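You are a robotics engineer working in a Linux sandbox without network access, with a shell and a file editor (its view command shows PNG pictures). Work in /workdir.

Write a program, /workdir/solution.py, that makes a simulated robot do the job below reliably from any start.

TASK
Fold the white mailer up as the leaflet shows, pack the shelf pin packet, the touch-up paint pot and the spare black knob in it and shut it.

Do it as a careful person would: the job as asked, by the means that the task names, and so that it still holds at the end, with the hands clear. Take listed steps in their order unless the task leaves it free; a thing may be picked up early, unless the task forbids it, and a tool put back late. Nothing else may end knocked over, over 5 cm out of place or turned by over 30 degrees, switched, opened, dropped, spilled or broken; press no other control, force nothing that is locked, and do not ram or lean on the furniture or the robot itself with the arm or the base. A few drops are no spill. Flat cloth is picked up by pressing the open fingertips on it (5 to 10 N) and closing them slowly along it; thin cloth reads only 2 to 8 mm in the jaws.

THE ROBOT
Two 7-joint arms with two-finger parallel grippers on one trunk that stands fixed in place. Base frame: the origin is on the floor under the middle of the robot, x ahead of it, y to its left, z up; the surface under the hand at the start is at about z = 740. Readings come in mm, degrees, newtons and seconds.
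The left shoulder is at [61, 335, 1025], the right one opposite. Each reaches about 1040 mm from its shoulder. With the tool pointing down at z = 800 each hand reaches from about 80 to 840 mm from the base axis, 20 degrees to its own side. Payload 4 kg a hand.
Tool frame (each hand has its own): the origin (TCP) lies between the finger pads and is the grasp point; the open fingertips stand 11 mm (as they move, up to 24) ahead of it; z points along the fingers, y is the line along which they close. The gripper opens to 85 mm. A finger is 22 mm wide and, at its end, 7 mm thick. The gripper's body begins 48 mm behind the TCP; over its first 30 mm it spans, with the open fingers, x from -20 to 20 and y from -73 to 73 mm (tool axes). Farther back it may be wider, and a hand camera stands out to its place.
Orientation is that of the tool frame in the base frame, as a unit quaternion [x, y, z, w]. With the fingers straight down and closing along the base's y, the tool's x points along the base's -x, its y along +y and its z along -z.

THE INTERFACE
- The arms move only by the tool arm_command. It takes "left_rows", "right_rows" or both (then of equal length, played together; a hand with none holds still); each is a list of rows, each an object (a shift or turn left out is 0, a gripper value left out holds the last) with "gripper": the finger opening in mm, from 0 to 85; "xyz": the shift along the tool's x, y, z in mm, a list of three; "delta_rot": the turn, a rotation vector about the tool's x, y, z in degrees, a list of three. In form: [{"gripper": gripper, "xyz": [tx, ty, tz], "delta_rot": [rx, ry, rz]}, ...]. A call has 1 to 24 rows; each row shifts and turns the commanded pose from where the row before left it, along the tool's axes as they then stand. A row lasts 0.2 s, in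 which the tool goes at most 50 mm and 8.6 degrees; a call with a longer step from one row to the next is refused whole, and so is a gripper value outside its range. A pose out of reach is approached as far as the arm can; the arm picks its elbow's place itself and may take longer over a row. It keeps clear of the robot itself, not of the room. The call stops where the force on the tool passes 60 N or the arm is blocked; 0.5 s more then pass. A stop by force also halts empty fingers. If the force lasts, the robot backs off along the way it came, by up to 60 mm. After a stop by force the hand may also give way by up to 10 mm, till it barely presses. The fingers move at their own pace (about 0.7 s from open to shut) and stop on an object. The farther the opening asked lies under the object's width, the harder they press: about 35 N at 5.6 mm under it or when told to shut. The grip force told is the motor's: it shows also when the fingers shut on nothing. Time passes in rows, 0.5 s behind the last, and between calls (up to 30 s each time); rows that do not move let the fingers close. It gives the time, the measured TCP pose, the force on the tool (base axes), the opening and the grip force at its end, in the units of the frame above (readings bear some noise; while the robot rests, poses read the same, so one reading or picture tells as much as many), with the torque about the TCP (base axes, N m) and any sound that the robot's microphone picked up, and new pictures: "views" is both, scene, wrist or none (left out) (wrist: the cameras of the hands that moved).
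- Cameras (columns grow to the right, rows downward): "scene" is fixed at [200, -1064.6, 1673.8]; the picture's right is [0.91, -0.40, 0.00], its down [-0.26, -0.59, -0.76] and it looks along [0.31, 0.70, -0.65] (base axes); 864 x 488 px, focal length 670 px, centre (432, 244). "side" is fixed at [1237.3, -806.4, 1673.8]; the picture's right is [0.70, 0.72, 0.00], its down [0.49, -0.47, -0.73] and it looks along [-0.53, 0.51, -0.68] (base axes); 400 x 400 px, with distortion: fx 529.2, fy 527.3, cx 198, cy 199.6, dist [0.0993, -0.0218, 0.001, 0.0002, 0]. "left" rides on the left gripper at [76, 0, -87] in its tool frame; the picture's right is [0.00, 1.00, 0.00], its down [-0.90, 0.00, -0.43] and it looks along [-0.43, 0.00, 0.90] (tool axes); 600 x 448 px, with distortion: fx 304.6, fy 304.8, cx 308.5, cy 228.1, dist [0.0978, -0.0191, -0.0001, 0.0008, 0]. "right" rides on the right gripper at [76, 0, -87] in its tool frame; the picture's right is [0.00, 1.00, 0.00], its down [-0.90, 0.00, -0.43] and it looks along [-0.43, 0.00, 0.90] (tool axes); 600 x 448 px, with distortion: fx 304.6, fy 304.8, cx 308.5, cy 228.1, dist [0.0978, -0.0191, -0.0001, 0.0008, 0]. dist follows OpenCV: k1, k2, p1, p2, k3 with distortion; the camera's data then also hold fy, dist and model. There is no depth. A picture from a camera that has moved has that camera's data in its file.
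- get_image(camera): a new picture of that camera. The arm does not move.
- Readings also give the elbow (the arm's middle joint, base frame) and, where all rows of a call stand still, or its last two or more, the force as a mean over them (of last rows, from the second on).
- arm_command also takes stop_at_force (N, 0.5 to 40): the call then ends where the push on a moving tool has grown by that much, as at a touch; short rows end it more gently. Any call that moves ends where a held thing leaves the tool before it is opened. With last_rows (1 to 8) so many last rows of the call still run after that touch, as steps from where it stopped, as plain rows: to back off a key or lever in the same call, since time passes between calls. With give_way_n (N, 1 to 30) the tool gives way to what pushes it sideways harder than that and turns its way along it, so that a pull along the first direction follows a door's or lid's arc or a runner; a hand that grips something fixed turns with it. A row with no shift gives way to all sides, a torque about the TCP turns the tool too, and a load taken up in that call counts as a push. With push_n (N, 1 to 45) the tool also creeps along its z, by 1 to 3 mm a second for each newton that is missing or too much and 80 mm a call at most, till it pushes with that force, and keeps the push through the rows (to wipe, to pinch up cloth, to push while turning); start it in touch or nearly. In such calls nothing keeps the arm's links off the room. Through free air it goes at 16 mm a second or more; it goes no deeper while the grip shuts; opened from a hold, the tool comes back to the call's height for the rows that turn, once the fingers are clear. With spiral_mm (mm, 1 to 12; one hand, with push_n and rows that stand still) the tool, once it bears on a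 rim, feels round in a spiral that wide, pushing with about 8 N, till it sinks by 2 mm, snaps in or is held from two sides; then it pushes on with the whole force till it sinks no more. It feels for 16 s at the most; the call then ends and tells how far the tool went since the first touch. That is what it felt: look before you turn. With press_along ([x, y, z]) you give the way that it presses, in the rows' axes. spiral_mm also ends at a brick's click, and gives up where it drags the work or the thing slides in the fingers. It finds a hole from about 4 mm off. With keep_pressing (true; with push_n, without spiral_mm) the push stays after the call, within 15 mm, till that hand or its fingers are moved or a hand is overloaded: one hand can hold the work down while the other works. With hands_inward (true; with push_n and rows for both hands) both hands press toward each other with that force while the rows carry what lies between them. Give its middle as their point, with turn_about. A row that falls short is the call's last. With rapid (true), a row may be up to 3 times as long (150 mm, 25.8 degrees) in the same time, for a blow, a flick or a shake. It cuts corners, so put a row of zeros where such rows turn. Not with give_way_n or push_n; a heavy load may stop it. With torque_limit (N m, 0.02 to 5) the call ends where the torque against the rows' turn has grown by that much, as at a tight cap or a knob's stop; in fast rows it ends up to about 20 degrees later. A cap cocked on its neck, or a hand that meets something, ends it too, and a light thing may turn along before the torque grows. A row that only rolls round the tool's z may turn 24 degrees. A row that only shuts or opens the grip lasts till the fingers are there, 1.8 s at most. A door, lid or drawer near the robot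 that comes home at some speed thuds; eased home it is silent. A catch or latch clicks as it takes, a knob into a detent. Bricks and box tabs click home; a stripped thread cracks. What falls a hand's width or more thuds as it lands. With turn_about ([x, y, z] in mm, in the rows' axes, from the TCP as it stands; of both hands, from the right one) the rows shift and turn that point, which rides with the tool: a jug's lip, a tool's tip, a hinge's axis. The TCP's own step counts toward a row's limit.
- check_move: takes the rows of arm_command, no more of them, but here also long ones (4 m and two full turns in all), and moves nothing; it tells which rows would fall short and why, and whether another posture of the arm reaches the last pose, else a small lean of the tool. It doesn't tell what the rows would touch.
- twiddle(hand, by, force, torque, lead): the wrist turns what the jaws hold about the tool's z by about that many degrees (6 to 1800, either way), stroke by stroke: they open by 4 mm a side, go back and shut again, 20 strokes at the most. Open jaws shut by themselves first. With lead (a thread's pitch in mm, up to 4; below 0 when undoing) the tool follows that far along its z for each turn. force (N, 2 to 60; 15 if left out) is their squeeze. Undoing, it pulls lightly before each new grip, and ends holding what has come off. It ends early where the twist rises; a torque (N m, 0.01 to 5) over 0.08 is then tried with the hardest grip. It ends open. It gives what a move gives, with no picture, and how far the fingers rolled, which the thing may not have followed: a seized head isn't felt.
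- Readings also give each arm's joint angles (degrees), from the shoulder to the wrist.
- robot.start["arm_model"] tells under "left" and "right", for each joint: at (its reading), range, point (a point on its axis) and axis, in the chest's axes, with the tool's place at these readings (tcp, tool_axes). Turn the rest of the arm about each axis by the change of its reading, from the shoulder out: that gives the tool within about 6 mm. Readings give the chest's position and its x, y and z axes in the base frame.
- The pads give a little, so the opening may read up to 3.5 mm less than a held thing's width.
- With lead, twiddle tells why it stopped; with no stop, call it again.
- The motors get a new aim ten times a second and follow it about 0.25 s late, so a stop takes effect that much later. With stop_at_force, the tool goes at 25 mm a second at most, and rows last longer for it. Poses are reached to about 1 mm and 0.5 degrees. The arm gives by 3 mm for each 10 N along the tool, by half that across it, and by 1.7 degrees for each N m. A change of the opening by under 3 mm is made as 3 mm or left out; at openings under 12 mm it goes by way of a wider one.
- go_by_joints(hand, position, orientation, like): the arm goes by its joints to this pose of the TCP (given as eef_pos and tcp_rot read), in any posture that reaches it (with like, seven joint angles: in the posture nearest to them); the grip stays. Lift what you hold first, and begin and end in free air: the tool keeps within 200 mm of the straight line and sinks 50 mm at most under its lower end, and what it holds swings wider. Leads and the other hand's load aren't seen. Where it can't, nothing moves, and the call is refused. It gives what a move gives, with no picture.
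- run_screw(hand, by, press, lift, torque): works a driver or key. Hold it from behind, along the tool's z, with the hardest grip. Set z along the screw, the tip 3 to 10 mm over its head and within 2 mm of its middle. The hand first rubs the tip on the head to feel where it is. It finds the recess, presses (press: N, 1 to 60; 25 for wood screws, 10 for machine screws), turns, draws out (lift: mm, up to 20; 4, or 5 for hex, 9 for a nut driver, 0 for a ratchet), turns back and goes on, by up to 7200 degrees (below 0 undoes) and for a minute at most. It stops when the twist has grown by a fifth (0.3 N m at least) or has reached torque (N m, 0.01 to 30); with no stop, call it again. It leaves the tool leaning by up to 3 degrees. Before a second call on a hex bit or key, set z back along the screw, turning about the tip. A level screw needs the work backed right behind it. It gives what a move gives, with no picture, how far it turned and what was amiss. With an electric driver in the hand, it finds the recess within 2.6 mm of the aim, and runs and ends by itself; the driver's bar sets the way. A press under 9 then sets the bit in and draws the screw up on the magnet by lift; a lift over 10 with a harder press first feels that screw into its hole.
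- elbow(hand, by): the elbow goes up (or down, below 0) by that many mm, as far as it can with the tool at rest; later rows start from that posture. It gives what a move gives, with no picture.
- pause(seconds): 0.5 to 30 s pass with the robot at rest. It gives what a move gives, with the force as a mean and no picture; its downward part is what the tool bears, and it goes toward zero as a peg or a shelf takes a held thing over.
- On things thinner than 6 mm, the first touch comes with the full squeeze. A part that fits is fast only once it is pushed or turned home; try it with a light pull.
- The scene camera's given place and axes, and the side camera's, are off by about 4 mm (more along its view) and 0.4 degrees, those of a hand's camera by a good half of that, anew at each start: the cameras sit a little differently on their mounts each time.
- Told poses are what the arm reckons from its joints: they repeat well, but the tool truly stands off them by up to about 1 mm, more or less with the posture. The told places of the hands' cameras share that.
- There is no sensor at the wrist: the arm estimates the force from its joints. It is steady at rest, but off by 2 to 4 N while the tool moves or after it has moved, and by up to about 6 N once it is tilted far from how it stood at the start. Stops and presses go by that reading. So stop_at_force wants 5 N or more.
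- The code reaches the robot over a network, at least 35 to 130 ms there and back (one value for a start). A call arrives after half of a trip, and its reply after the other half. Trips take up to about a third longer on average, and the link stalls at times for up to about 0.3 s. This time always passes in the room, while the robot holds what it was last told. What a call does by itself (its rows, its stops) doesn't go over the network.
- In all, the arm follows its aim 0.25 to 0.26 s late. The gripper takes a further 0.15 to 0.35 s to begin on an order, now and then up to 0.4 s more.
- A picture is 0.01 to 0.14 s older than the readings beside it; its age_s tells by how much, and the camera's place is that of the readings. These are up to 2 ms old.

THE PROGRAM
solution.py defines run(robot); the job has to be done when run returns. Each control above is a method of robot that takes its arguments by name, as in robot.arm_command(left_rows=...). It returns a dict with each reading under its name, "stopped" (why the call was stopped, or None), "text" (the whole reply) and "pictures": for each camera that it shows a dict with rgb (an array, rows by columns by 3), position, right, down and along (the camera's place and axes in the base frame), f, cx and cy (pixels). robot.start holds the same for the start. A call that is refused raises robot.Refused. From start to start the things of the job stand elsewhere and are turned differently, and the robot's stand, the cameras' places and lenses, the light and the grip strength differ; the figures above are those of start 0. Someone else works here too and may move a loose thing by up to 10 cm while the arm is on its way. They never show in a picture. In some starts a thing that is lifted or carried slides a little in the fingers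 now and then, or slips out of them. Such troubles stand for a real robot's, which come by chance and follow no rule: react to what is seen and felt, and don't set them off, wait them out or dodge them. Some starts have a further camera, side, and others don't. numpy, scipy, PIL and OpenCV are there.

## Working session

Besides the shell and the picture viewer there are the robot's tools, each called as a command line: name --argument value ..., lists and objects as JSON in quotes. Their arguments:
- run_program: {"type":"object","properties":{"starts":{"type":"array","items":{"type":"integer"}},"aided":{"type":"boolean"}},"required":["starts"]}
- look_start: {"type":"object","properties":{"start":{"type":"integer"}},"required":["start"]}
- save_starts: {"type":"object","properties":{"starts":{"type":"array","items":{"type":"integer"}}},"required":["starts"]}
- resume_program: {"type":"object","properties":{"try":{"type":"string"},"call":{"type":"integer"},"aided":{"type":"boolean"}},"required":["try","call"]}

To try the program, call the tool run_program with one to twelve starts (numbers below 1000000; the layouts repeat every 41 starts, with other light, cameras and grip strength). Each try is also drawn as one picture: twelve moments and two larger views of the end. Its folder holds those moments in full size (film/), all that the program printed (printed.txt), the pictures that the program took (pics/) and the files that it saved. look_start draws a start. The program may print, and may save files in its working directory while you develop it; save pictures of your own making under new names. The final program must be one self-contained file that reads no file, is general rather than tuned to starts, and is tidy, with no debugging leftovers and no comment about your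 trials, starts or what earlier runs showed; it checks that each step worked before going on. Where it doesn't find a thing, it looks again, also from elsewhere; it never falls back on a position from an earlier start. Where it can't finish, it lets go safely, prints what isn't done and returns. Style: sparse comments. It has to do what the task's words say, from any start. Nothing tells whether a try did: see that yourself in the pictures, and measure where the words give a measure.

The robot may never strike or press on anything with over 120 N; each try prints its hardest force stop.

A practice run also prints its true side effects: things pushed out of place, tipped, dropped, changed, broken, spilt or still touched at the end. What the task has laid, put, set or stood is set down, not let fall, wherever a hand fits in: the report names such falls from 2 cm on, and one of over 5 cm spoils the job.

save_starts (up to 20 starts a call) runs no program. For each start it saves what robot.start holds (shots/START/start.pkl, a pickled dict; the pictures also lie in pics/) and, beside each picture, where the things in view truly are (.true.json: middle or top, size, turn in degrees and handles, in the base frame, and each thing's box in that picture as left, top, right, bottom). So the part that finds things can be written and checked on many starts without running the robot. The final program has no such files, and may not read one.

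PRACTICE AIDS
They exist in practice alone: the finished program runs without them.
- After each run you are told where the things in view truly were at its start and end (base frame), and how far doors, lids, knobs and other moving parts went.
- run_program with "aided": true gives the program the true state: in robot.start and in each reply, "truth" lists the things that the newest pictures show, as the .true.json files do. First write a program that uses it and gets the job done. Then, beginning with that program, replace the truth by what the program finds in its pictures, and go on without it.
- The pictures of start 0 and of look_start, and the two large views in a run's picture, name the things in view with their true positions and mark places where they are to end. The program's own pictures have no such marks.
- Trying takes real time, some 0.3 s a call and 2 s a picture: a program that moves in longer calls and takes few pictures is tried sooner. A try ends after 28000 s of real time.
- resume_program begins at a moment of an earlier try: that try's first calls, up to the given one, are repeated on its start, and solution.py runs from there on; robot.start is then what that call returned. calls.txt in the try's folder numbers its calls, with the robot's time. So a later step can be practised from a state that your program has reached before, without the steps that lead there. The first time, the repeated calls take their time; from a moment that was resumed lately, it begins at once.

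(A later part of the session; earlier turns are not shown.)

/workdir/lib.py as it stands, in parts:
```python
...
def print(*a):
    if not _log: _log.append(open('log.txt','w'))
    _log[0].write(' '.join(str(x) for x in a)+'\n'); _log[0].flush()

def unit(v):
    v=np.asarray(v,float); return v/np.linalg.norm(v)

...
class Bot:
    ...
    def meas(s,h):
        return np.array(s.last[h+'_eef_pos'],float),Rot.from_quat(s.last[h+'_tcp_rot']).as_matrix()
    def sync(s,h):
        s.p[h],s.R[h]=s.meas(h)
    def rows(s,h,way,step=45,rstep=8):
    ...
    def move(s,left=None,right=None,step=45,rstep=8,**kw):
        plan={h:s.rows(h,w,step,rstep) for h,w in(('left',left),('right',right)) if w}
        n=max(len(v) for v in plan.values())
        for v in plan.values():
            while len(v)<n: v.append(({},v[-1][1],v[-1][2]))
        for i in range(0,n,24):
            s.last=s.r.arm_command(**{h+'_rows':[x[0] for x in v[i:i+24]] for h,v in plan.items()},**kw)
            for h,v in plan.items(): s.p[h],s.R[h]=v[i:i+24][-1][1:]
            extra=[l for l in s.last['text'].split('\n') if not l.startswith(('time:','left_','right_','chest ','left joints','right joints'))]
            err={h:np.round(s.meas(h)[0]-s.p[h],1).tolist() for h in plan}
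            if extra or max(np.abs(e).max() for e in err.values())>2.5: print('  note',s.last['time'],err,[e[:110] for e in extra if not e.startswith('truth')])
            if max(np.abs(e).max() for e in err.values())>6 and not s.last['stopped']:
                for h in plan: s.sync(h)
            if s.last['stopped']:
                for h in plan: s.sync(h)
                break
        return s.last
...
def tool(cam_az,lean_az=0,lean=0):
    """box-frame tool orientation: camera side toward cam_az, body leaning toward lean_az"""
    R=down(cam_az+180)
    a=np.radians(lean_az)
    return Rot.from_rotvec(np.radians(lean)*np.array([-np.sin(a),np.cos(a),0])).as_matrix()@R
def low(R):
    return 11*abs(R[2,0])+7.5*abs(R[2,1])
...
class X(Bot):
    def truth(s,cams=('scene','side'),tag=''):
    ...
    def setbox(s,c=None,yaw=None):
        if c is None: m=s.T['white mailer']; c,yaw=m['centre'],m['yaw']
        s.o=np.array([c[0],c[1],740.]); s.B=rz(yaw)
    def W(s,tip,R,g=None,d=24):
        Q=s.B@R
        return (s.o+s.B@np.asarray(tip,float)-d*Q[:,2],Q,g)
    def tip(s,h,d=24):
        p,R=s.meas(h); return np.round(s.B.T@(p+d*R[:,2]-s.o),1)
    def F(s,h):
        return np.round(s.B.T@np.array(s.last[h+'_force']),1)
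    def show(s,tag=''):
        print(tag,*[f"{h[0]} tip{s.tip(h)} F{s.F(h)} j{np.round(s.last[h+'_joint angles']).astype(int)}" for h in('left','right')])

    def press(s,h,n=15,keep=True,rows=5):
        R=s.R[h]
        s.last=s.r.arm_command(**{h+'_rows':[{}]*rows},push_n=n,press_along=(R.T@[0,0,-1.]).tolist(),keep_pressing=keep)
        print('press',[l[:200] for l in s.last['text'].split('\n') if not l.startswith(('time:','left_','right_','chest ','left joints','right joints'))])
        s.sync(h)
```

```bash
cd /workdir; ./L
```

```text
 box [496.0, -158.0, 741.0] -85.0 0 bw=-0 fw=0 Liw=0 Low=-0 lid=-0 Rbe=0 Rfe=-0 Riw=0 Rlidwing=0 Row=-0 Rwt=0
 l tip[-30.   10.1  14.2] F[-1.2  1.7 -0.8] j[  7  60 -38  97 -16   9  78] r tip[   9.9 -135.9    9.8] F[ 0.6 -0.7  0.2] j[  2  38 -34 126  46  29 114]
press []
press l tip[-29.8  10.1   9.7] F[-13.7  -4.8  33.9] j[  6  61 -39  97 -15   8  79] r tip[   9.7 -136.1   10.8] F[ 0.6 -0.3 -0.3] j[  2  38 -34 126  46  29 114]
table l tip[-29.7  10.2   9.7] F[-14.   -5.   35.8] j[  6  61 -39  97 -15   8  79] r tip[  24.3 -132.4    0.9] F[ 1.2  0.1 -0.3] j[  0  40 -32 126  48  27 114]
up l tip[-29.3  10.5   9.7] F[-13.4  -4.8  35.4] j[  6  62 -39  97 -15   8  79] r tip[  24.2 -106.3   40.5] F[ 0.5  0.7 -0.7] j[ -6  37 -40 120  40  37 123]
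 box [496.0, -159.0, 741.0] -85.0 0 bw=0 fw=1 Lbe=0 Lfe=0 Liw=-0 Llidwing=0 Low=0 Lwt=-0 lid=-0 Rfe=-0 Row=0
-90 l tip[-29.2  10.5   9.7] F[-13.2  -4.7  35.5] j[  6  62 -39  97 -15   8  79] r tip[ 24.9 -90.8  40.4] F[ 0.9  0.2 -0.7] j[ -7  39 -40 117  40  39 125]
 box [496.0, -159.0, 741.0] -85.0 0 bw=0 fw=1 Lbe=0 Lfe=0 Liw=-0 Low=0 Lwt=-0 lid=-0 Rfe=-0 Row=0 Rwt=-0
-69 l tip[-29.2  10.4   9.8] F[-13.1  -4.8  35.4] j[  6  62 -39  97 -15   8  79] r tip[ 24.3 -69.3  40.8] F[ 0.8 -0.3  0.1] j[ -7  40 -41 114  40  41 127]
 box [497.0, -159.0, 741.0] -85.0 0 bw=0 fw=1 Lbe=0 Lfe=0 Liw=-0 Low=0 Lwt=-0 lid=-0 Rfe=-0 Row=0 Rwt=-0
free box [497.0, -159.0, 741.0] -85.0 0 bw=0 fw=1 Lbe=0 Lfe=0 Liw=-0 Llidwing=0 Low=0 Lwt=-0 lid=-0 Rfe=-0 Row=0
-55 l tip[-28.9  10.5   9.8] F[-12.5  -4.4  34.9] j[  6  62 -39  97 -15   8  79] r tip[ 24.5 -55.2  40.2] F[ 0.6 -0.6 -0.6] j[ -7  41 -40 111  39  42 128]
 box [497.0, -159.0, 741.0] -85.0 0 bw=0 fw=1 Lbe=0 Lfe=0 Liw=-0 Low=0 Lwt=-0 lid=-0 Rfe=-0 Row=0 Rwt=-0
free box [497.0, -160.0, 741.0] -85.0 0 bw=0 fw=1 Lbe=0 Lfe=0 Liw=-0 Llidwing=0 Low=0 Lwt=-0 lid=-0 Rfe=-0 Row=0
-45 l tip[-28.7  10.7   9.8] F[-11.7  -4.1  35.1] j[  6  62 -39  97 -15   8  79] r tip[ 24.4 -45.2  39.5] F[-0.2  0.  -0.1] j[ -7  42 -40 109  39  44 129]
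 box [497.0, -160.0, 741.0] -85.0 0 bw=0 fw=1 Lbe=0 Lfe=0 Liw=-0 Low=0 Lwt=-0 Rbe=0 Rfe=-0 Row=0 Rwt=-0
free box [497.0, -160.0, 741.0] -85.0 0 bw=0 fw=1 Lbe=0 Lfe=0 Liw=-0 Llidwing=0 Low=0 Lwt=-0 lid=-0 Rfe=-0 Row=0
later box [497.0, -160.0, 741.0] -85.0 0 bw=0 fw=1 Lbe=0 Lfe=0 Liw=-0 Llidwing=0 Low=0 Lwt=-0 lid=-0 Rfe=-0 Row=0
```

```bash
cd /workdir; cat >> lib.py <<'E'
    def raw(s,h,way,**kw):
        s.sync(h); rows=s.rows(h,way)
        s.last=s.r.arm_command(**{h+'_rows':[r[0] for r in rows]},**kw); s.sync(h)
        ex=[l[:200] for l in s.last['text'].split('\n') if not l.startswith(('time:','left_','right_','chest ','left joints','right joints'))]
        if ex: print('  note',ex)
    def along(s,h,v): return (s.R[h].T@s.B@unit(v)).tolist()
E
cat > solution.py <<'E'
import sys; sys.path.insert(0,'/workdir')
from lib import *
from lib import print
def run(robot):
    b=X(robot); b.truth(); b.setbox()
    H=tool(0,180,40); P=tool(-90)
    b.move(left=[b.W([-30,10,120],H,0)],right=[b.W([50,-135,120],P,0)],step=30)
    b.move(left=[b.W([-30,10,low(H)+7],H)],right=[b.W([25,-135,5],P)],step=30); b.show()
    def s(t): print(t,b.last['time'],b.tip('right'),b.F('right'))
    for d in (1,1,1,1,1,1,1,1,1,0,0,1,-1,-1,-1,-1,-1,-1):
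        b.last=robot.arm_command(right_rows=[{'xyz':[0,0,d]},{},{}]); s(d)
    b.sync('right')
    b.press('left',35); b.show('press')
    b.move(right=[b.W([25,-130,0.0],P)],step=2); b.show('table')
    t=b.tip('right'); L=58
    way=[b.W([t[0],t[1],-0.7],P)]*6
    way+=[b.W([t[0],t[1]+L-L*np.cos(a),L*np.sin(a)],P) for a in np.radians([1,3,6,9,12,15,18,21,24,27,30,33,36])]
    b.raw('right',way,push_n=12,press_along=b.along('right',[0,1,-0.15])); b.show('up'); b.truth(('scene','left'))
    b.raw('right',[b.W(b.tip('right')+[0,-i*5,0],P) for i in range(10)]);b.truth(tag='free')
E
```

```text
(no output)
```

run_program --starts '[5]' --aided true

```text
start 5: the program ran to its end; ended at 37 s after 30 calls; force stops 0; side effects: spares box is still touched; picture: runs/009_start5/film.png
truly, at the start (base frame, mm): white mailer middle [496.0, -158.0, 741.0], turned -85.0 degrees; shelf pin packet middle [417.0, 128.0, 750.0], turned -61.0 degrees; white mailer inside top [500.0, -158.0, 743.0], turned -85.0 degrees; touch-up paint pot middle [665.0, 72.0, 755.0], turned 151.0 degrees; spare black knob middle [578.0, 119.0, 752.0], turned 141.0 degrees; white mailer right outer wall middle [505.0, -276.0, 741.0], turned to -0.0 degrees (shut 90.0, open 0.0); white mailer back wall middle [582.0, -151.0, 741.0], turned to -0.0 degrees (shut 90.0, open 0.0); white mailer right wall top middle [508.0, -309.0, 741.0], turned to 0.0 degrees (shut 90.0, open 0.0); white mailer front wall middle [410.0, -165.0, 741.0], turned to 0.0 degrees (shut 90.0, open 0.0); white mailer right back ear middle [589.0, -261.0, 741.0], turned to 0.0 degrees (shut 90.0, open 0.0); white mailer right front ear middle [420.0, -275.0, 741.0], turned to -0.0 degrees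 (shut 90.0, open 0.0); white mailer right inner wall middle [511.0, -341.0, 741.0], turned to 0.0 degrees (shut 90.0, open 0.0); white mailer left inner wall middle [481.0, 24.0, 741.0], turned to 0.0 degrees (shut 90.0, open 0.0); white mailer left outer wall middle [486.0, -41.0, 741.0], turned to -0.0 degrees (shut 90.0, open 0.0); white mailer lid middle [666.0, -145.0, 741.0], turned to -0.0 degrees (shut 90.0, open 0.0); white mailer right lid wing middle [674.0, -243.0, 741.0], turned to 0.0 degrees (shut 90.0, open 0.0)
truly, at the end (base frame, mm): white mailer middle [501.0, -160.0, 741.0], turned -84.0 degrees; shelf pin packet middle [417.0, 128.0, 750.0], turned -61.0 degrees; white mailer inside top [505.0, -160.0, 743.0], turned -84.0 degrees; touch-up paint pot middle [665.0, 72.0, 755.0], turned 151.0 degrees; spare black knob middle [578.0, 119.0, 752.0], turned 141.0 degrees; white mailer front wall middle [416.0, -170.0, 742.0], turned to 0.1 degrees (shut 90.0, open 0.0); white mailer left outer wall middle [488.0, -43.0, 742.0], turned to 0.2 degrees (shut 90.0, open 0.0); white mailer back wall middle [587.0, -151.0, 742.0], turned to 0.1 degrees (shut 90.0, open 0.0); white mailer left back ear middle [573.0, -42.0, 742.0], turned to 0.1 degrees (shut 90.0, open 0.0); white mailer left wall top middle [485.0, -10.0, 742.0], turned to -0.0 degrees (shut 90.0, open 0.0); white mailer right front ear middle [429.0, -279.0, 742.0], turned to 0.0 degrees (shut 90.0, open 0.0); white mailer left front ear middle [405.0, -60.0, 742.0], turned to 0.0 degrees (shut 90.0, open 0.0); white mailer left inner wall middle [481.0, 22.0, 742.0], turned to -0.0 degrees (shut 90.0, open 0.0); white mailer right outer wall middle [514.0, -278.0, 742.0], turned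 to 0.2 degrees (shut 90.0, open 0.0); white mailer lid middle [671.0, -142.0, 742.0], turned to -0.0 degrees (shut 90.0, open 0.0); white mailer left lid wing middle [661.0, -44.0, 742.0], turned to 0.0 degrees (shut 90.0, open 0.0)
truly, parts that move: white mailer right outer wall turns from 90 (shut) to 0 (open) degrees: -0 at the start, -0 to 0.2 on the way, 0.2 at the end; white mailer back wall turns from 90 (shut) to 0 (open) degrees: -0 at the start, -0 to 0.1 on the way, 0.1 at the end; white mailer right wall top turns from 90 (shut) to 0 (open) degrees: 0 at the start, 0 to 0 on the way, -0 at the end; white mailer front wall turns from 90 (shut) to 0 (open) degrees: 0 at the start, 0 to 0.1 on the way, 0.1 at the end; white mailer right back ear turns from 90 (shut) to 0 (open) degrees: 0 at the start, 0 to 0 on the way, 0 at the end; white mailer right front ear turns from 90 (shut) to 0 (open) degrees: -0 at the start, -0 to -0 on the way, 0 at the end; white mailer right inner wall turns from 90 (shut) to 0 (open) degrees: 0 at the start, 0 to 0 on the way, 0 at the end; white mailer left inner wall turns from 90 (shut) to 0 (open) degrees: 0 at the start, 0 to 0 on the way, -0 at the end
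```

```bash
cd /workdir; ./L
```

```text
 box [496.0, -158.0, 741.0] -85.0 0 bw=-0 fw=0 Liw=0 Low=-0 lid=-0 Rbe=0 Rfe=-0 Riw=0 Rlidwing=0 Row=-0 Rwt=0
 l tip[-29.8  10.   13.8] F[-1.5  2.1 -1.2] j[  7  60 -38  97 -16   9  78] r tip[  24.6 -136.2    5. ] F[ 0.3 -0.  -0.4] j[  0  39 -33 127  47  27 114]
1 6.2 [  24.6 -135.     4. ] [ 0.5 -0.7 -0.1]
1 7.5 [  24.5 -135.2    3.1] [ 0.9 -0.2 -0.2]
1 8.7 [  24.6 -135.3    2.1] [0.5 0.3 0.3]
1 9.9 [  24.2 -135.2    1. ] [0.8 0.2 0.3]
1 11.1 [  24.5 -135.1    0. ] [1.4 0.2 0.2]
1 12.4 [ 2.450e+01 -1.348e+02 -1.000e-01] [1.5 0.3 2.7]
1 13.6 [ 2.460e+01 -1.347e+02 -1.000e-01] [1.2 1.  5.5]
1 14.8 [  24.6 -134.7   -0.2] [1.4 0.7 8.4]
1 16.0 [  24.6 -134.7   -0.2] [ 1.7  0.2 11. ]
0 17.2 [  24.6 -134.7   -0.2] [ 1.5  0.3 11.2]
0 18.4 [  24.6 -134.7   -0.2] [ 1.6  0.1 11. ]
1 19.6 [  24.6 -134.7   -0.2] [ 1.9 -0.2 13.9]
-1 20.8 [  24.6 -134.7   -0.2] [ 1.6  0.2 11.1]
-1 22.0 [  24.6 -134.7   -0.2] [1.5 0.7 8.2]
-1 23.2 [ 2.460e+01 -1.347e+02 -1.000e-01] [1.3 0.9 5.6]
-1 24.4 [ 2.460e+01 -1.351e+02 -1.000e-01] [1.2 1.  3. ]
-1 25.6 [ 2.460e+01 -1.353e+02 -1.000e-01] [ 1.4 -0.3  0.3]
-1 26.8 [  24.8 -135.5    1. ] [ 1.3 -0.5 -0.4]
press []
press l tip[-29.3  10.3   9.7] F[-13.4  -5.1  34.7] j[  6  61 -39  97 -15   8  79] r tip[  24.5 -136.     1.3] F[ 1.1 -0.6 -0.1] j[  1  39 -32 127  48  26 114]
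table l tip[-29.3  10.3   9.7] F[-11.8  -4.1  35.4] j[  6  62 -39  97 -15   8  79] r tip[ 2.440e+01 -1.309e+02  1.000e-01] F[ 0.9 -0.6 -1.1] j[  0  40 -32 126  48  27 114]
up l tip[-27.9  13.7  10. ] F[-8.8 -1.8 33.3] j[  6  62 -39  97 -15   7  79] r tip[ 24.7 -75.4  28.1] F[ 0.9  0.7 -1.3] j[ -6  41 -39 116  42  38 124]
 box [501.0, -160.0, 741.0] -84.0 0 bw=0 fw=0 Lbe=0 Lfe=0 Liw=-0 Low=0 Lwt=-0 lid=-0 Rfe=0 Row=0 Rwt=-0
free box [501.0, -160.0, 741.0] -84.0 0 bw=0 fw=0 Lbe=0 Lfe=0 Liw=-0 Llidwing=0 Low=0 Lwt=-0 lid=-0 Rfe=0 Row=0
```

```bash
cd /workdir; sed -i 's/^def unit(v):/np.set_printoptions(suppress=True,linewidth=200)\ndef unit(v):/' lib.py; cat > solution.py <<'E'
import sys; sys.path.insert(0,'/workdir')
from lib import *
from lib import print
def run(robot):
    b=X(robot); b.truth(); b.setbox()
    H=tool(0,180,35); P=tool(-90)
    b.move(left=[b.W([-35,0,120],H,0)],right=[b.W([50,-135,120],P,0)],step=30)
    b.move(left=[b.W([-35,0,low(H)+7],H)],right=[b.W([10,-135,5],P)],step=30); b.show()
    def s(t): print(t,b.last['time'],b.tip('right'),b.F('right'),b.last['right_ft_torque'],b.tip('left'),b.F('left'))
    b.move(left=[b.W([-35,0,low(H)-8],H)],step=3); s('press')
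    b.move(right=[b.W([20,-131,-0.5],P)],step=2); s('table')
    for y in (-127,-125,-123,-121,-119):
        b.move(right=[b.W([20,y,-0.5],P)],step=2); s(y)
    L=58
    for a in np.radians([1,2,4,7,10,13,16,19,22,25,28,31,35,40]):
        b.move(right=[b.W([20,-119+L-L*np.cos(a),L*np.sin(a)-0.5],P)]); s(round(np.degrees(a)))
        b.truth(('left',))
        if b.F('right')[1]>-1.5: break
    b.raw('right',[b.W(b.tip('right')+[0,-i*5,0],P) for i in range(10)]);b.truth(tag='free')
E
```

```text
(no output)
```

run_program --starts '[5]' --aided true

```text
start 5: the program ran to its end; ended at 21 s after 24 calls; force stops 0; side effects: spares box is still touched; picture: runs/010_start5/film.png
truly, at the start (base frame, mm): white mailer middle [496.0, -158.0, 741.0], turned -85.0 degrees; shelf pin packet middle [417.0, 128.0, 750.0], turned -61.0 degrees; white mailer inside top [500.0, -158.0, 743.0], turned -85.0 degrees; touch-up paint pot middle [665.0, 72.0, 755.0], turned 151.0 degrees; spare black knob middle [578.0, 119.0, 752.0], turned 141.0 degrees; white mailer right outer wall middle [505.0, -276.0, 741.0], turned to -0.0 degrees (shut 90.0, open 0.0); white mailer back wall middle [582.0, -151.0, 741.0], turned to -0.0 degrees (shut 90.0, open 0.0); white mailer right wall top middle [508.0, -309.0, 741.0], turned to 0.0 degrees (shut 90.0, open 0.0); white mailer front wall middle [410.0, -165.0, 741.0], turned to 0.0 degrees (shut 90.0, open 0.0); white mailer right back ear middle [589.0, -261.0, 741.0], turned to 0.0 degrees (shut 90.0, open 0.0); white mailer right front ear middle [420.0, -275.0, 741.0], turned to -0.0 degrees (shut 90.0, open 0.0); white mailer right inner wall middle [511.0, -341.0, 741.0], turned to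 0.0 degrees (shut 90.0, open 0.0); white mailer left inner wall middle [481.0, 24.0, 741.0], turned to 0.0 degrees (shut 90.0, open 0.0); white mailer left outer wall middle [486.0, -41.0, 741.0], turned to -0.0 degrees (shut 90.0, open 0.0); white mailer lid middle [666.0, -145.0, 741.0], turned to -0.0 degrees (shut 90.0, open 0.0); white mailer right lid wing middle [674.0, -243.0, 741.0], turned to 0.0 degrees (shut 90.0, open 0.0)
truly, at the end (base frame, mm): white mailer middle [500.0, -160.0, 741.0], turned -84.0 degrees; shelf pin packet middle [417.0, 128.0, 750.0], turned -61.0 degrees; white mailer inside top [504.0, -159.0, 743.0], turned -84.0 degrees; touch-up paint pot middle [665.0, 72.0, 755.0], turned 151.0 degrees; spare black knob middle [578.0, 119.0, 752.0], turned 141.0 degrees; white mailer left outer wall middle [488.0, -42.0, 742.0], turned to 0.0 degrees (shut 90.0, open 0.0); white mailer front wall middle [415.0, -168.0, 742.0], turned to 1.0 degrees (shut 90.0, open 0.0); white mailer back wall middle [586.0, -151.0, 741.0], turned to 0.0 degrees (shut 90.0, open 0.0); white mailer left wall top middle [485.0, -9.0, 742.0], turned to -0.0 degrees (shut 90.0, open 0.0); white mailer left front ear middle [405.0, -59.0, 742.0], turned to 0.0 degrees (shut 90.0, open 0.0); white mailer left back ear middle [573.0, -42.0, 742.0], turned to 0.0 degrees (shut 90.0, open 0.0); white mailer right front ear middle [427.0, -277.0, 742.0], turned to 0.0 degrees (shut 90.0, open 0.0); white mailer left inner wall middle [482.0, 23.0, 742.0], turned to -0.0 degrees (shut 90.0, open 0.0); white mailer right outer wall middle [512.0, -277.0, 742.0], turned to 0.0 degrees (shut 90.0, open 0.0); white mailer lid middle [670.0, -143.0, 742.0], turned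 to -0.0 degrees (shut 90.0, open 0.0); white mailer left lid wing middle [661.0, -44.0, 742.0], turned to 0.0 degrees (shut 90.0, open 0.0)
truly, parts that move: white mailer right outer wall turns from 90 (shut) to 0 (open) degrees: -0 at the start, -0 to -0 on the way, 0 at the end; white mailer back wall turns from 90 (shut) to 0 (open) degrees: -0 at the start, -0 to -0 on the way, 0 at the end; white mailer right wall top turns from 90 (shut) to 0 (open) degrees: 0 at the start, 0 to 0 on the way, 0 at the end; white mailer front wall turns from 90 (shut) to 0 (open) degrees: 0 at the start, 0 to 4.4 on the way, 1 at the end; white mailer right back ear turns from 90 (shut) to 0 (open) degrees: 0 at the start, 0 to 0 on the way, 0 at the end; white mailer right front ear turns from 90 (shut) to 0 (open) degrees: -0 at the start, -0 to -0 on the way, 0 at the end; white mailer right inner wall turns from 90 (shut) to 0 (open) degrees: 0 at the start, 0 to 0 on the way, 0 at the end; white mailer left inner wall turns from 90 (shut) to 0 (open) degrees: 0 at the start, 0 to 0 on the way, -0 at the end
```

```bash
cd /workdir; ./L | grep -v note
```

```text
 box [496.0, -158.0, 741.0] -85.0 0 bw=-0 fw=0 Liw=0 Low=-0 lid=-0 Rbe=0 Rfe=-0 Riw=0 Rlidwing=0 Row=-0 Rwt=0
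 l tip[-34.9  -0.6  13.4] F[-1.2  1.7 -1. ] j[ 12  56 -33  96 -13  12  70] r tip[   9.7 -136.     4.8] F[ 0.4 -0.6 -0.7] j[  2  39 -33 126  46  28 113]
press 6.8 [   9.6 -136.2    5.3] [ 0.4 -0.3 -0.9] [-0.13, -0.23, -0.16] [-34.7  -0.7   9. ] [-6.9 -1.7 16.2]
table 8.8 [  19.4 -131.2    0. ] [-0.2  0.5  1. ] [-0.17, 0.07, -0.12] [-34.6  -0.6   9. ] [-7.  -1.5 16.5]
-127 10.0 [  19.6 -128.2    0. ] [ 0.8 -0.2  2.2] [0.01, 0.09, -0.09] [-34.5  -0.6   9.1] [-6.8 -1.5 16.1]
-125 11.0 [  19.  -125.9    0. ] [ 1.9 -0.5  2. ] [-0.08, -0.01, -0.13] [-34.5  -0.6   9.1] [-6.6 -1.3 16.1]
-123 12.0 [  19.7 -125.4    0. ] [ 1.8 -3.6  2.7] [-0.06, 0.03, -0.12] [-33.8   0.3   9.3] [-7.  -1.6 17. ]
-121 12.8 [  19.7 -124.3    0.1] [ 1.5 -4.8  3.9] [-0.25, 0.1, -0.03] [-33.7   1.3   9.3] [-6.1 -0.3 16.5]
-119 13.8 [  20.  -123.5    0.1] [ 2.3 -6.6  4.1] [-0.12, 0.13, -0.06] [-33.5   2.    9.2] [-5.6  0.5 15.3]
1 14.6 [  20.1 -123.3    0.1] [ 1.8 -5.8  1.4] [-0.1, 0.15, -0.06] [-33.4   2.    9.2] [-5.6  0.4 15.6]
 box [499.0, -159.0, 741.0] -85.0 0 bw=0 fw=0 Lbe=0 Lfe=0 Liw=-0 Llidwing=0 Low=0 Lwt=-0 lid=-0 Rfe=0 Row=0
2 15.5 [  20.4 -122.7    0.4] [ 1.6 -4.9 -1. ] [-0.15, 0.12, -0.08] [-33.4   2.4   9.2] [-5.2  0.6 15. ]
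 box [499.0, -159.0, 741.0] -85.0 0 bw=0 fw=0 Lbe=0 Lfe=0 Liw=-0 Llidwing=0 Low=0 Lwt=-0 lid=-0 Rfe=0 Row=0
4 16.4 [  20.7 -122.7    2.3] [ 1.1 -4.  -1.7] [-0.18, 0.14, -0.14] [-33.4   2.5   9.2] [-5.2  0.5 15. ]
 box [499.0, -159.0, 741.0] -85.0 0 bw=0 fw=2 Lbe=0 Lfe=0 Liw=-0 Llidwing=0 Low=0 Lwt=-0 lid=-0 Rfe=0 Row=0
7 17.3 [  20.7 -121.6    5.8] [ 1.2 -3.8 -0.1] [-0.15, 0.26, -0.11] [-33.1   2.6   9.3] [-4.8  0.9 14.9]
 box [500.0, -159.0, 741.0] -84.0 0 bw=0 fw=4 Lbe=0 Lfe=0 Liw=-0 Llidwing=0 Low=0 Lwt=-0 lid=-0 Rfe=0 Row=0
10 18.2 [  19.9 -118.9    9.4] [0.8 0.3 0. ] [-0.11, 0.16, -0.08] [-33.1   2.6   9.3] [-4.7  0.8 15. ]
 box [500.0, -159.0, 741.0] -84.0 0 bw=0 fw=1 Lbe=0 Lfe=0 Liw=-0 Llidwing=0 Low=0 Lwt=-0 lid=-0 Rfe=0 Row=0
free box [500.0, -160.0, 741.0] -84.0 0 bw=0 fw=1 Lbe=0 Lfe=0 Liw=-0 Llidwing=0 Low=0 Lwt=-0 lid=-0 Rfe=0 Row=0
```

```bash
cd /workdir; cat > solution.py <<'E'
import sys; sys.path.insert(0,'/workdir')
from lib import *
from lib import print
def run(robot):
    b=X(robot); b.truth(); b.setbox()
    H=tool(0,180,35); P=tool(-90)
    b.move(left=[b.W([-35,0,120],H,0)],right=[b.W([50,-135,120],P,0)],step=30)
    b.move(left=[b.W([-35,0,low(H)+7],H)],right=[b.W([10,-135,5],P)],step=30); b.show()
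    def s(t): print(t,b.last['time'],b.tip('right'),b.F('right'),b.tip('left'),b.F('left'))
    b.press('left',35); s('press')
    b.move(right=[b.W([10,-131,-0.5],P)],step=2); s('table')
    al=b.along('right',[0,1,0])
    b.last=robot.arm_command(right_rows=[{}]*8,push_n=16,press_along=al,keep_pressing=True); b.sync('right'); s('push')
    for k in range(12):
        b.last=robot.arm_command(right_rows=[{'xyz':[-0.05*k,0,-1.5]}]*2,push_n=16,press_along=al,keep_pressing=True); b.sync('right'); s('up')
        b.truth(('left',))
        if b.F('right')[1]>-1.5: break
    b.raw('right',[b.W(b.tip('right')+[0,-i*5,0],P) for i in range(10)]);b.truth(tag='free')
E
```

```text
(no output)
```

run_program --starts '[5]' --aided true

```text
start 5: the program ran to its end; ended at 18 s after 18 calls; force stops 0; side effects: spares box is still touched; picture: runs/011_start5/film.png
truly, at the start (base frame, mm): white mailer middle [496.0, -158.0, 741.0], turned -85.0 degrees; shelf pin packet middle [417.0, 128.0, 750.0], turned -61.0 degrees; white mailer inside top [500.0, -158.0, 743.0], turned -85.0 degrees; touch-up paint pot middle [665.0, 72.0, 755.0], turned 151.0 degrees; spare black knob middle [578.0, 119.0, 752.0], turned 141.0 degrees; white mailer right outer wall middle [505.0, -276.0, 741.0], turned to -0.0 degrees (shut 90.0, open 0.0); white mailer back wall middle [582.0, -151.0, 741.0], turned to -0.0 degrees (shut 90.0, open 0.0); white mailer right wall top middle [508.0, -309.0, 741.0], turned to 0.0 degrees (shut 90.0, open 0.0); white mailer front wall middle [410.0, -165.0, 741.0], turned to 0.0 degrees (shut 90.0, open 0.0); white mailer right back ear middle [589.0, -261.0, 741.0], turned to 0.0 degrees (shut 90.0, open 0.0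); white mailer right front ear middle [420.0, -275.0, 741.0], turned to -0.0 degrees (shut 90.0, open 0.0); white mailer right inner wall middle [511.0, -341.0, 741.0], turned to 0.0 degrees (shut 90.0, open 0.0); white mailer left inner wall middle [481.0, 24.0, 741.0], turned to 0.0 degrees (shut 90.0, open 0.0); white mailer left outer wall middle [486.0, -41.0, 741.0], turned to -0.0 degrees (shut 90.0, open 0.0); white mailer lid middle [666.0, -145.0, 741.0], turned to -0.0 degrees (shut 90.0, open 0.0); white mailer right lid wing middle [674.0, -243.0, 741.0], turned to 0.0 degrees (shut 90.0, open 0.0)
truly, at the end (base frame, mm): white mailer middle [509.0, -160.0, 741.0], turned -82.0 degrees; shelf pin packet middle [417.0, 128.0, 750.0], turned -61.0 degrees; white mailer inside top [513.0, -159.0, 743.0], turned -82.0 degrees; touch-up paint pot middle [665.0, 72.0, 755.0], turned 151.0 degrees; spare black knob middle [578.0, 119.0, 752.0], turned 141.0 degrees; white mailer left outer wall middle [493.0, -43.0, 742.0], turned to 0.6 degrees (shut 90.0, open 0.0); white mailer front wall middle [424.0, -172.0, 742.0], turned to 0.4 degrees (shut 90.0, open 0.0); white mailer back wall middle [594.0, -148.0, 742.0], turned to 0.1 degrees (shut 90.0, open 0.0); white mailer left wall top middle [489.0, -11.0, 742.0], turned to -0.0 degrees (shut 90.0, open 0.0); white mailer left front ear middle [410.0, -63.0, 742.0], turned to 0.1 degrees (shut 90.0, open 0.0); white mailer left back ear middle [578.0, -40.0, 742.0], turned to 0.1 degrees (shut 90.0, open 0.0); white mailer right front ear middle [440.0, -280.0, 742.0], turned to 0.0 degrees (shut 90.0, open 0.0); white mailer left inner wall middle [484.0, 21.0, 742.0], turned to -0.0 degrees (shut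 90.0, open 0.0); white mailer right outer wall middle [525.0, -277.0, 742.0], turned to 0.6 degrees (shut 90.0, open 0.0); white mailer lid middle [678.0, -137.0, 742.0], turned to -0.1 degrees (shut 90.0, open 0.0); white mailer left lid wing middle [665.0, -39.0, 742.0], turned to 0.0 degrees (shut 90.0, open 0.0)
truly, parts that move: white mailer right outer wall turns from 90 (shut) to 0 (open) degrees: -0 at the start, -0 to 0.6 on the way, 0.6 at the end; white mailer back wall turns from 90 (shut) to 0 (open) degrees: -0 at the start, -0 to 0.1 on the way, 0.1 at the end; white mailer right wall top turns from 90 (shut) to 0 (open) degrees: 0 at the start, 0 to 0 on the way, 0 at the end; white mailer front wall turns from 90 (shut) to 0 (open) degrees: 0 at the start, 0 to 5.2 on the way, 0.4 at the end; white mailer right back ear turns from 90 (shut) to 0 (open) degrees: 0 at the start, 0 to 0 on the way, 0 at the end; white mailer right front ear turns from 90 (shut) to 0 (open) degrees: -0 at the start, -0 to -0 on the way, 0 at the end; white mailer right inner wall turns from 90 (shut) to 0 (open) degrees: 0 at the start, 0 to 0 on the way, 0 at the end; white mailer left inner wall turns from 90 (shut) to 0 (open) degrees: 0 at the start, 0 to 0 on the way, -0 at the end
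```

```bash
cd /workdir; ./L | grep -v note
```

```text
 box [496.0, -158.0, 741.0] -85.0 0 bw=-0 fw=0 Liw=0 Low=-0 lid=-0 Rbe=0 Rfe=-0 Riw=0 Rlidwing=0 Row=-0 Rwt=0
 l tip[-34.9  -0.6  13.4] F[-1.2  1.7 -1. ] j[ 12  56 -33  96 -13  12  70] r tip[   9.7 -136.     4.8] F[ 0.4 -0.6 -0.7] j[  2  39 -33 126  46  28 113]
press []
press 6.8 [   9.5 -136.2    5.5] [ 0.5 -0.3 -0.9] [-34.   -0.2   8.8] [-12.   -5.8  35.3]
table 8.2 [   9.7 -131.7    0. ] [0.4 0.1 0.5] [-33.8  -0.    8.9] [-12.1  -5.8  35.8]
push 10.3 [  11.3 -119.8    0.5] [  3.1 -12.9   6.9] [-32.4   4.3   9. ] [-10.   -2.5  35.1]
up 11.3 [  12.3 -117.     0.6] [  4.5 -10.   -0.1] [-32.2   5.7   9. ] [-8.5 -0.9 34.5]
 box [504.0, -160.0, 741.0] -84.0 0 bw=0 fw=0 Lbe=0 Lfe=0 Liw=-0 Llidwing=0 Low=1 Lwt=-0 lid=-0 Rfe=0 Row=0
up 12.4 [  13.4 -114.     3.5] [  5.5 -11.7  -0.4] [-32.1   7.8   9. ] [-7.2  1.  32.9]
 box [507.0, -160.0, 741.0] -83.0 0 bw=0 fw=3 Lbe=0 Lfe=0 Liw=-0 Llidwing=0 Low=1 Lwt=-0 lid=-0 Rfe=0 Row=0
up 13.6 [  13.9 -112.5    5.9] [  5.4 -14.2  -0.9] [-32.    8.2   9.1] [-6.8  1.9 33. ]
 box [508.0, -160.0, 741.0] -83.0 0 bw=0 fw=5 Lbe=0 Lfe=0 Liw=-0 Llidwing=0 Low=1 Lwt=-0 lid=-0 Rfe=0 Row=0
up 14.7 [   8.8 -100.7   11.2] [ 1.1  0.1 -0.5] [-31.9   9.1   9.1] [-6.4  2.6 33.9]
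 box [509.0, -160.0, 741.0] -82.0 0 bw=0 fw=0 Lbe=0 Lfe=0 Liw=-0 Llidwing=0 Low=1 Lwt=-0 lid=-0 Rfe=0 Row=1
free box [509.0, -160.0, 741.0] -82.0 0 bw=0 fw=0 Lbe=0 Lfe=0 Liw=-0 Llidwing=0 Low=1 Lwt=-0 lid=-0 Rfe=0 Row=1
```

```bash
cd /workdir; cat > solution.py <<'E'
import sys; sys.path.insert(0,'/workdir')
from lib import *
from lib import print
def run(robot):
    b=X(robot); b.truth(); b.setbox()
    H=tool(0,180,35)
    def s(t): print(t,b.last['time'],b.tip('right'),b.F('right'),b.tip('left'),b.F('left'))
    for name,P,g,off,d,depth in (('pad',tool(0,-90,4),85,42.5,11,7),('pad',tool(0,-90,4),85,42.5,11,11),('back',tool(0),0,-7.5,24,7),('side',tool(-90),0,-11,24,7)):
        print('==',name,depth)
        def C(y,z): 
            n=P[:,1]*np.sign(P[1,1]) if name!='side' else np.array([0,1.,0])
            return b.W(np.array([15,y,z])+n*off,P,g,d)
        hx=np.array([-45,10,low(H)])
        b.move(left=[b.W(hx+[0,0,60],H,0)],right=[C(-122,60),C(-122,60),C(-122,60),C(-122,60)],step=30)
        b.move(left=[b.W(hx+[0,0,7],H)],right=[C(-122,5)],step=30)
        b.move(left=[b.W(hx+[0,0,-13],H)],right=[C(-120,0)],step=3); s('press')
        b.move(left=[b.W(hx+[0,-depth*.7,-13],H)],right=[C(-115+depth,0)],step=2); s('push')
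        L=58
        for aa in ([2,5,8],[12,16,20],[24,28,32],[36,40,44]):
            b.move(right=[C(-115+depth+L-L*np.cos(a),L*np.sin(a)) for a in np.radians(aa)]); s(aa[-1])
            T=b.truth(('left',))
            if T['white mailer front wall']['now']<3: break
        b.move(left=[b.W(hx+[0,0,-13],H)],right=[C(-135,50)],step=10); T=b.truth(('left',),tag='free')
        if T['white mailer front wall']['now']>5: break
        b.move(left=[b.W(hx+[0,0,10],H)],step=5); b.truth(('left',)); b.setbox()
E
```

```text
(no output)
```

run_program --starts '[5]' --aided true

```text
start 5: the program ran to its end; ended at 52 s after 46 calls; force stops 4, the hardest at 76 N; side effects: none; picture: runs/012_start5/film.png
truly, at the start (base frame, mm): white mailer middle [496.0, -158.0, 741.0], turned -85.0 degrees; shelf pin packet middle [417.0, 128.0, 750.0], turned -61.0 degrees; white mailer inside top [500.0, -158.0, 743.0], turned -85.0 degrees; touch-up paint pot middle [665.0, 72.0, 755.0], turned 151.0 degrees; spare black knob middle [578.0, 119.0, 752.0], turned 141.0 degrees; white mailer right outer wall middle [505.0, -276.0, 741.0], turned to -0.0 degrees (shut 90.0, open 0.0); white mailer back wall middle [582.0, -151.0, 741.0], turned to -0.0 degrees (shut 90.0, open 0.0); white mailer right wall top middle [508.0, -309.0, 741.0], turned to 0.0 degrees (shut 90.0, open 0.0); white mailer front wall middle [410.0, -165.0, 741.0], turned to 0.0 degrees (shut 90.0, open 0.0); white mailer right back ear middle [589.0, -261.0, 741.0], turned to 0.0 degrees (shut 90.0, open 0.0); white mailer right front ear middle [420.0, -275.0, 741.0], turned to -0.0 degrees (shut 90.0, open 0.0); white mailer right inner wall middle [511.0, -341.0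, 741.0], turned to 0.0 degrees (shut 90.0, open 0.0); white mailer left inner wall middle [481.0, 24.0, 741.0], turned to 0.0 degrees (shut 90.0, open 0.0); white mailer left outer wall middle [486.0, -41.0, 741.0], turned to -0.0 degrees (shut 90.0, open 0.0); white mailer lid middle [666.0, -145.0, 741.0], turned to -0.0 degrees (shut 90.0, open 0.0); white mailer right lid wing middle [674.0, -243.0, 741.0], turned to 0.0 degrees (shut 90.0, open 0.0)
truly, at the end (base frame, mm): white mailer middle [506.0, -164.0, 741.0], turned -83.0 degrees; shelf pin packet middle [417.0, 128.0, 750.0], turned -61.0 degrees; white mailer inside top [510.0, -163.0, 743.0], turned -83.0 degrees; touch-up paint pot middle [665.0, 72.0, 755.0], turned 151.0 degrees; spare black knob middle [578.0, 119.0, 752.0], turned 141.0 degrees; white mailer front wall middle [421.0, -175.0, 743.0], turned to 2.3 degrees (shut 90.0, open 0.0); white mailer left outer wall middle [491.0, -47.0, 742.0], turned to 0.4 degrees (shut 90.0, open 0.0); white mailer left wall top middle [487.0, -14.0, 742.0], turned to -0.1 degrees (shut 90.0, open 0.0); white mailer left back ear middle [576.0, -44.0, 742.0], turned to 0.1 degrees (shut 90.0, open 0.0); white mailer back wall middle [591.0, -153.0, 742.0], turned to 0.0 degrees (shut 90.0, open 0.0); white mailer left front ear middle [408.0, -66.0, 743.0], turned to 0.1 degrees (shut 90.0, open 0.0); white mailer right front ear middle [436.0, -284.0, 743.0], turned to 0.0 degrees (shut 90.0, open 0.0); white mailer left inner wall middle [483.0, 18.0, 742.0], turned to -0.0 degrees (shut 90.0, open 0.0); white mailer right outer wall middle [521.0, -281.0, 742.0], turned to 0.4 degrees (shut 90.0, open 0.0); white mailer left lid wing middle [663.0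, -44.0, 742.0], turned to 0.0 degrees (shut 90.0, open 0.0); white mailer lid middle [675.0, -142.0, 742.0], turned to -0.0 degrees (shut 90.0, open 0.0)
truly, parts that move: white mailer right outer wall turns from 90 (shut) to 0 (open) degrees: -0 at the start, -0 to 0.7 on the way, 0.4 at the end; white mailer back wall turns from 90 (shut) to 0 (open) degrees: -0 at the start, -0 to 0.2 on the way, 0 at the end; white mailer right wall top turns from 90 (shut) to 0 (open) degrees: 0 at the start, 0 to 0 on the way, -0 at the end; white mailer front wall turns from 90 (shut) to 0 (open) degrees: 0 at the start, 0 to 17.5 on the way, 2.3 at the end; white mailer right back ear turns from 90 (shut) to 0 (open) degrees: 0 at the start, 0 to 0 on the way, 0 at the end; white mailer right front ear turns from 90 (shut) to 0 (open) degrees: -0 at the start, -0 to -0 on the way, 0 at the end; white mailer right inner wall turns from 90 (shut) to 0 (open) degrees: 0 at the start, 0 to 0 on the way, 0 at the end; white mailer left inner wall turns from 90 (shut) to 0 (open) degrees: 0 at the start, 0 to 0 on the way, -0 at the end
```

```bash
cd /workdir; ./L | grep -v note | cut -c1-110
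```

```text
 box [496.0, -158.0, 741.0] -85.0 0 bw=-0 fw=0 Liw=0 Low=-0 lid=-0 Rbe=0 Rfe=-0 Riw=0 Rlidwing=0 Row=-0 Rwt=0
== pad 7
press 7.2 [ 16.5 -78.6  -8.9] [ 1.6  0.5 -0.4] [-43.9  10.1   9.1] [-7.8 -3.7 24.2]
push 9.7 [ 18.4 -72.7 -10. ] [ 0.8 -0.5  1.4] [-43.8  10.    8.8] [-13.5  -4.3  48.7]
8 11.2 [ 19.3 -72.1  -9.7] [ 1.  -0.6  2.8] [-43.7  10.    8.8] [-13.4  -3.9  48.8]
 box [496.0, -159.0, 741.0] -85.0 0 bw=0 fw=0 Lbe=0 Lfe=0 Liw=-0 Llidwing=0 Low=0 Lwt=-0 Rfe=-0 Row=0 Rwt=-0
free box [497.0, -160.0, 741.0] -85.0 0 bw=0 fw=0 Lbe=0 Lfe=0 Liw=-0 Llidwing=0 Low=0 Lwt=-0 Rfe=-0 Row=0 Rwt=
 box [496.0, -160.0, 741.0] -85.0 0 bw=-0 fw=0 Lbe=0 Lfe=0 Liw=-0 Llidwing=0 Low=0 Lwt=-0 Rfe=-0 Row=0 Rwt=-0
== pad 11
press 19.2 [ 15.7 -78.8  -7.6] [ 0.8 -0.2 -0.4] [-44.5   9.4   9. ] [-10.7  -4.6  27. ]
push 21.9 [ 21.7 -71.5 -10.1] [ 0.8 -3.6  5.4] [-44.4   9.4   8.9] [-14.5  -1.9  48.6]
8 22.6 [ 21.5 -71.4 -10.1] [ 0.8 -3.8  4.6] [-44.3   9.5   8.9] [-14.6  -2.   49. ]
 box [496.0, -160.0, 741.0] -85.0 0 bw=0 fw=0 Lbe=0 Lfe=0 Liw=-0 Llidwing=0 Low=0 Lwt=-0 Rfe=-0 Row=0 Rwt=-0
free box [496.0, -161.0, 741.0] -85.0 0 bw=-0 fw=0 Lbe=0 Lfe=0 Liw=-0 Llidwing=0 Low=0 Lwt=-0 Rfe=0 Row=0 Rwt=
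 box [496.0, -161.0, 741.0] -85.0 0 bw=-0 fw=0 Lbe=0 Lfe=0 Liw=-0 Llidwing=0 Low=0 Lwt=-0 Rfe=0 Row=0 Rwt=-0
== back 7
press 29.9 [  14.4 -128.2   -0.2] [ 1.2 -0.8  0.6] [-43.5   9.8   8.9] [-9.5 -4.9 27.9]
push 32.3 [  14.6 -119.8   -0.2] [ 1.5 -9.1  3.3] [-43.3  10.    8.9] [-13.1  -4.2  49.8]
8 33.2 [  15.7 -118.8   -0.2] [ 0.5 -0.8  0.2] [-43.6  10.8   9.9] [-3.6  0.5  3.6]
 box [500.0, -162.0, 741.0] -84.0 0 bw=0 fw=0 Lbe=0 Lfe=0 Liw=-0 Llidwing=0 Low=1 Lwt=-0 lid=-0 Rfe=0 Row=0
free box [500.0, -162.0, 741.0] -84.0 0 bw=0 fw=0 Lbe=0 Lfe=0 Liw=-0 Llidwing=0 Low=1 Lwt=-0 lid=-0 Rfe=0 Row=
 box [500.0, -162.0, 741.0] -84.0 0 bw=0 fw=0 Lbe=0 Lfe=0 Liw=-0 Llidwing=0 Low=1 Lwt=-0 lid=-0 Rfe=0 Row=0
== side 7
press 43.1 [  15.2 -131.    -0.2] [0.7 0.5 1. ] [-45.1  10.1   9.1] [-9.  -3.9 25. ]
push 45.5 [  16.2 -124.4    0. ] [  3.4 -10.2   1.8] [-44.4  11.4   8.8] [-13.4  -3.6  48.3]
8 46.7 [  16.6 -120.3    6. ] [  3.7 -13.4  -0.8] [-43.7  13.8   8.9] [-11.7  -1.2  46.9]
 box [505.0, -163.0, 741.0] -83.0 0 bw=0 fw=6 Lbe=0 Lfe=0 Liw=-0 Llidwing=0 Low=1 Lwt=-0 lid=-0 Rfe=0 Row=1
20 48.0 [  16.7 -117.8   17.6] [  5.8 -12.5  -2. ] [-43.6  14.    8.9] [-11.9  -0.9  46.9]
 box [505.0, -163.0, 741.0] -83.0 0 bw=0 fw=18 Lbe=0 Lfe=0 Liw=-0 Llidwing=0 Low=1 Lwt=-0 lid=-0 Rfe=0 Row=1
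32 49.3 [  14.1 -105.7   30.8] [ 1.1  0.5 -0.3] [-43.4  14.2   8.9] [-11.5  -0.9  46.8]
 box [506.0, -163.0, 741.0] -83.0 0 bw=0 fw=2 Lbe=0 Lfe=0 Liw=-0 Llidwing=0 Low=0 Lwt=-0 lid=-0 Rfe=0 Row=1
free box [506.0, -164.0, 741.0] -83.0 0 bw=0 fw=2 Lbe=0 Lfe=0 Liw=-0 Llidwing=0 Low=0 Lwt=-0 lid=-0 Rfe=0 Row=
 box [506.0, -164.0, 741.0] -83.0 0 bw=0 fw=2 Lbe=0 Lfe=0 Liw=-0 Llidwing=0 Low=0 Lwt=-0 lid=-0 Rfe=0 Row=0
```

```bash
cd /workdir; python3 - <<'E'
s=open('lib.py').read()
s=s.replace("""            if extra or max(np.abs(e).max() for e in err.values())>2.5: print""","""            if extra: print""")
s=s.replace("""            if max(np.abs(e).max() for e in err.values())>6 and not s.last['stopped']:""","""            if any('reach' in e for e in extra) and not s.last['stopped']:""")
s+='''
    def WP(s,pt,R,loc,g=None):
        Q=s.B@R
        return (s.o+s.B@np.asarray(pt,float)-Q@np.asarray(loc,float),Q,g)
    def at(s,h,loc):
        p,R=s.meas(h); return np.round(s.B.T@(p+R@np.asarray(loc,float)-s.o),1)
def rot(axis,deg): return Rot.from_rotvec(unit(axis)*np.radians(deg)).as_matrix()
'''
open('lib.py','w').write(s)
E
cat > solution.py <<'E'
import sys; sys.path.insert(0,'/workdir')
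from lib import *
from lib import print
def run(robot):
    b=X(robot); b.truth(); b.setbox()
    H=tool(0,180,35); P0=tool(-90)
    sg=np.sign(P0[0,1])
    Bf=[-11,-46.3*sg,11]; Af=[-11,46.3*sg,11]
    def s(t): print(t,'B',b.at('right',Bf),'A',b.at('right',Af),b.F('right'),b.tip('left'),b.F('left'))
    def P(roll,yaw,lean=0): return rot([1,0,0],lean)@rot([0,0,1],-yaw)@rot([0,1,0],roll)@P0
    hx=np.array([-35,10,low(H)+3]); xb=-22
    b.move(left=[b.W(hx+[0,0,100],H,0)],right=[b.WP([xb,-122,100],P(-.5,3),Bf,85)],step=30)
    b.move(left=[b.W(hx+[0,0,7],H)],right=[b.WP([xb,-122,5],P(-.5,3),Bf)],step=30)
    b.move(left=[b.W(hx+[0,0,-20],H)],right=[b.WP([xb,-120,-0.5],P(-.5,3),Bf)],step=3); s('press')
    D=7
    b.move(left=[b.W(hx+[0,-D*.7,-20],H)],right=[b.WP([xb,-115+D,-.5],P(-.5,3),Bf)],step=2); s('push')
    L=58
    def arc(a,dz=0): a=np.radians(a); return np.array([xb,-115+D+L-L*np.cos(a),L*np.sin(a)+dz])
    b.move(right=[b.WP(arc(a),P(max(0,a*.62-1.5),3),Bf) for a in (2,5,8,11,14)]); s('lift'); b.truth(('left',))
    r=14*.62-1.5
    b.move(right=[b.WP(arc(14),P(r,y),Bf) for y in (1.5,0)]); s('yaw'); b.truth(('left',))
    a0=arc(14)+P(r,0)@(np.array(Af)-Bf)
    b.move(right=[b.WP(a0,P(r,y),Af) for y in (-1.5,-3,-5)]); s('yaw'); b.truth(('left',))
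    b.move(right=[b.WP(a0+arc(a)-arc(14)-[0,(a-14)*.15,0],P(r*(40-a)/26,-5),Af) for a in (18,22,26,30,35,40)]); s('up'); b.truth(('left',))
    b.move(left=[b.W(hx+[0,0,-15],H)],right=[b.WP([70,-130,30],P(0,0),Af)],step=5); b.truth(('left',),tag='free')
    for y,z in ((-95,20),(-75,30),(-58,40),(-45,40),(-35,40)):
        b.move(right=[b.WP([70,-130,z],P(0,0),Af),b.WP([70,y,z],P(0,0),Af)],step=8); s('push'); b.truth(('left',))
        b.move(right=[b.WP([70,-130,z],P(0,0),Af)],step=8); b.truth(('left',),tag='free')
    robot.pause(seconds=20); b.truth(tag='later')
E
```

```text
(no output)
```

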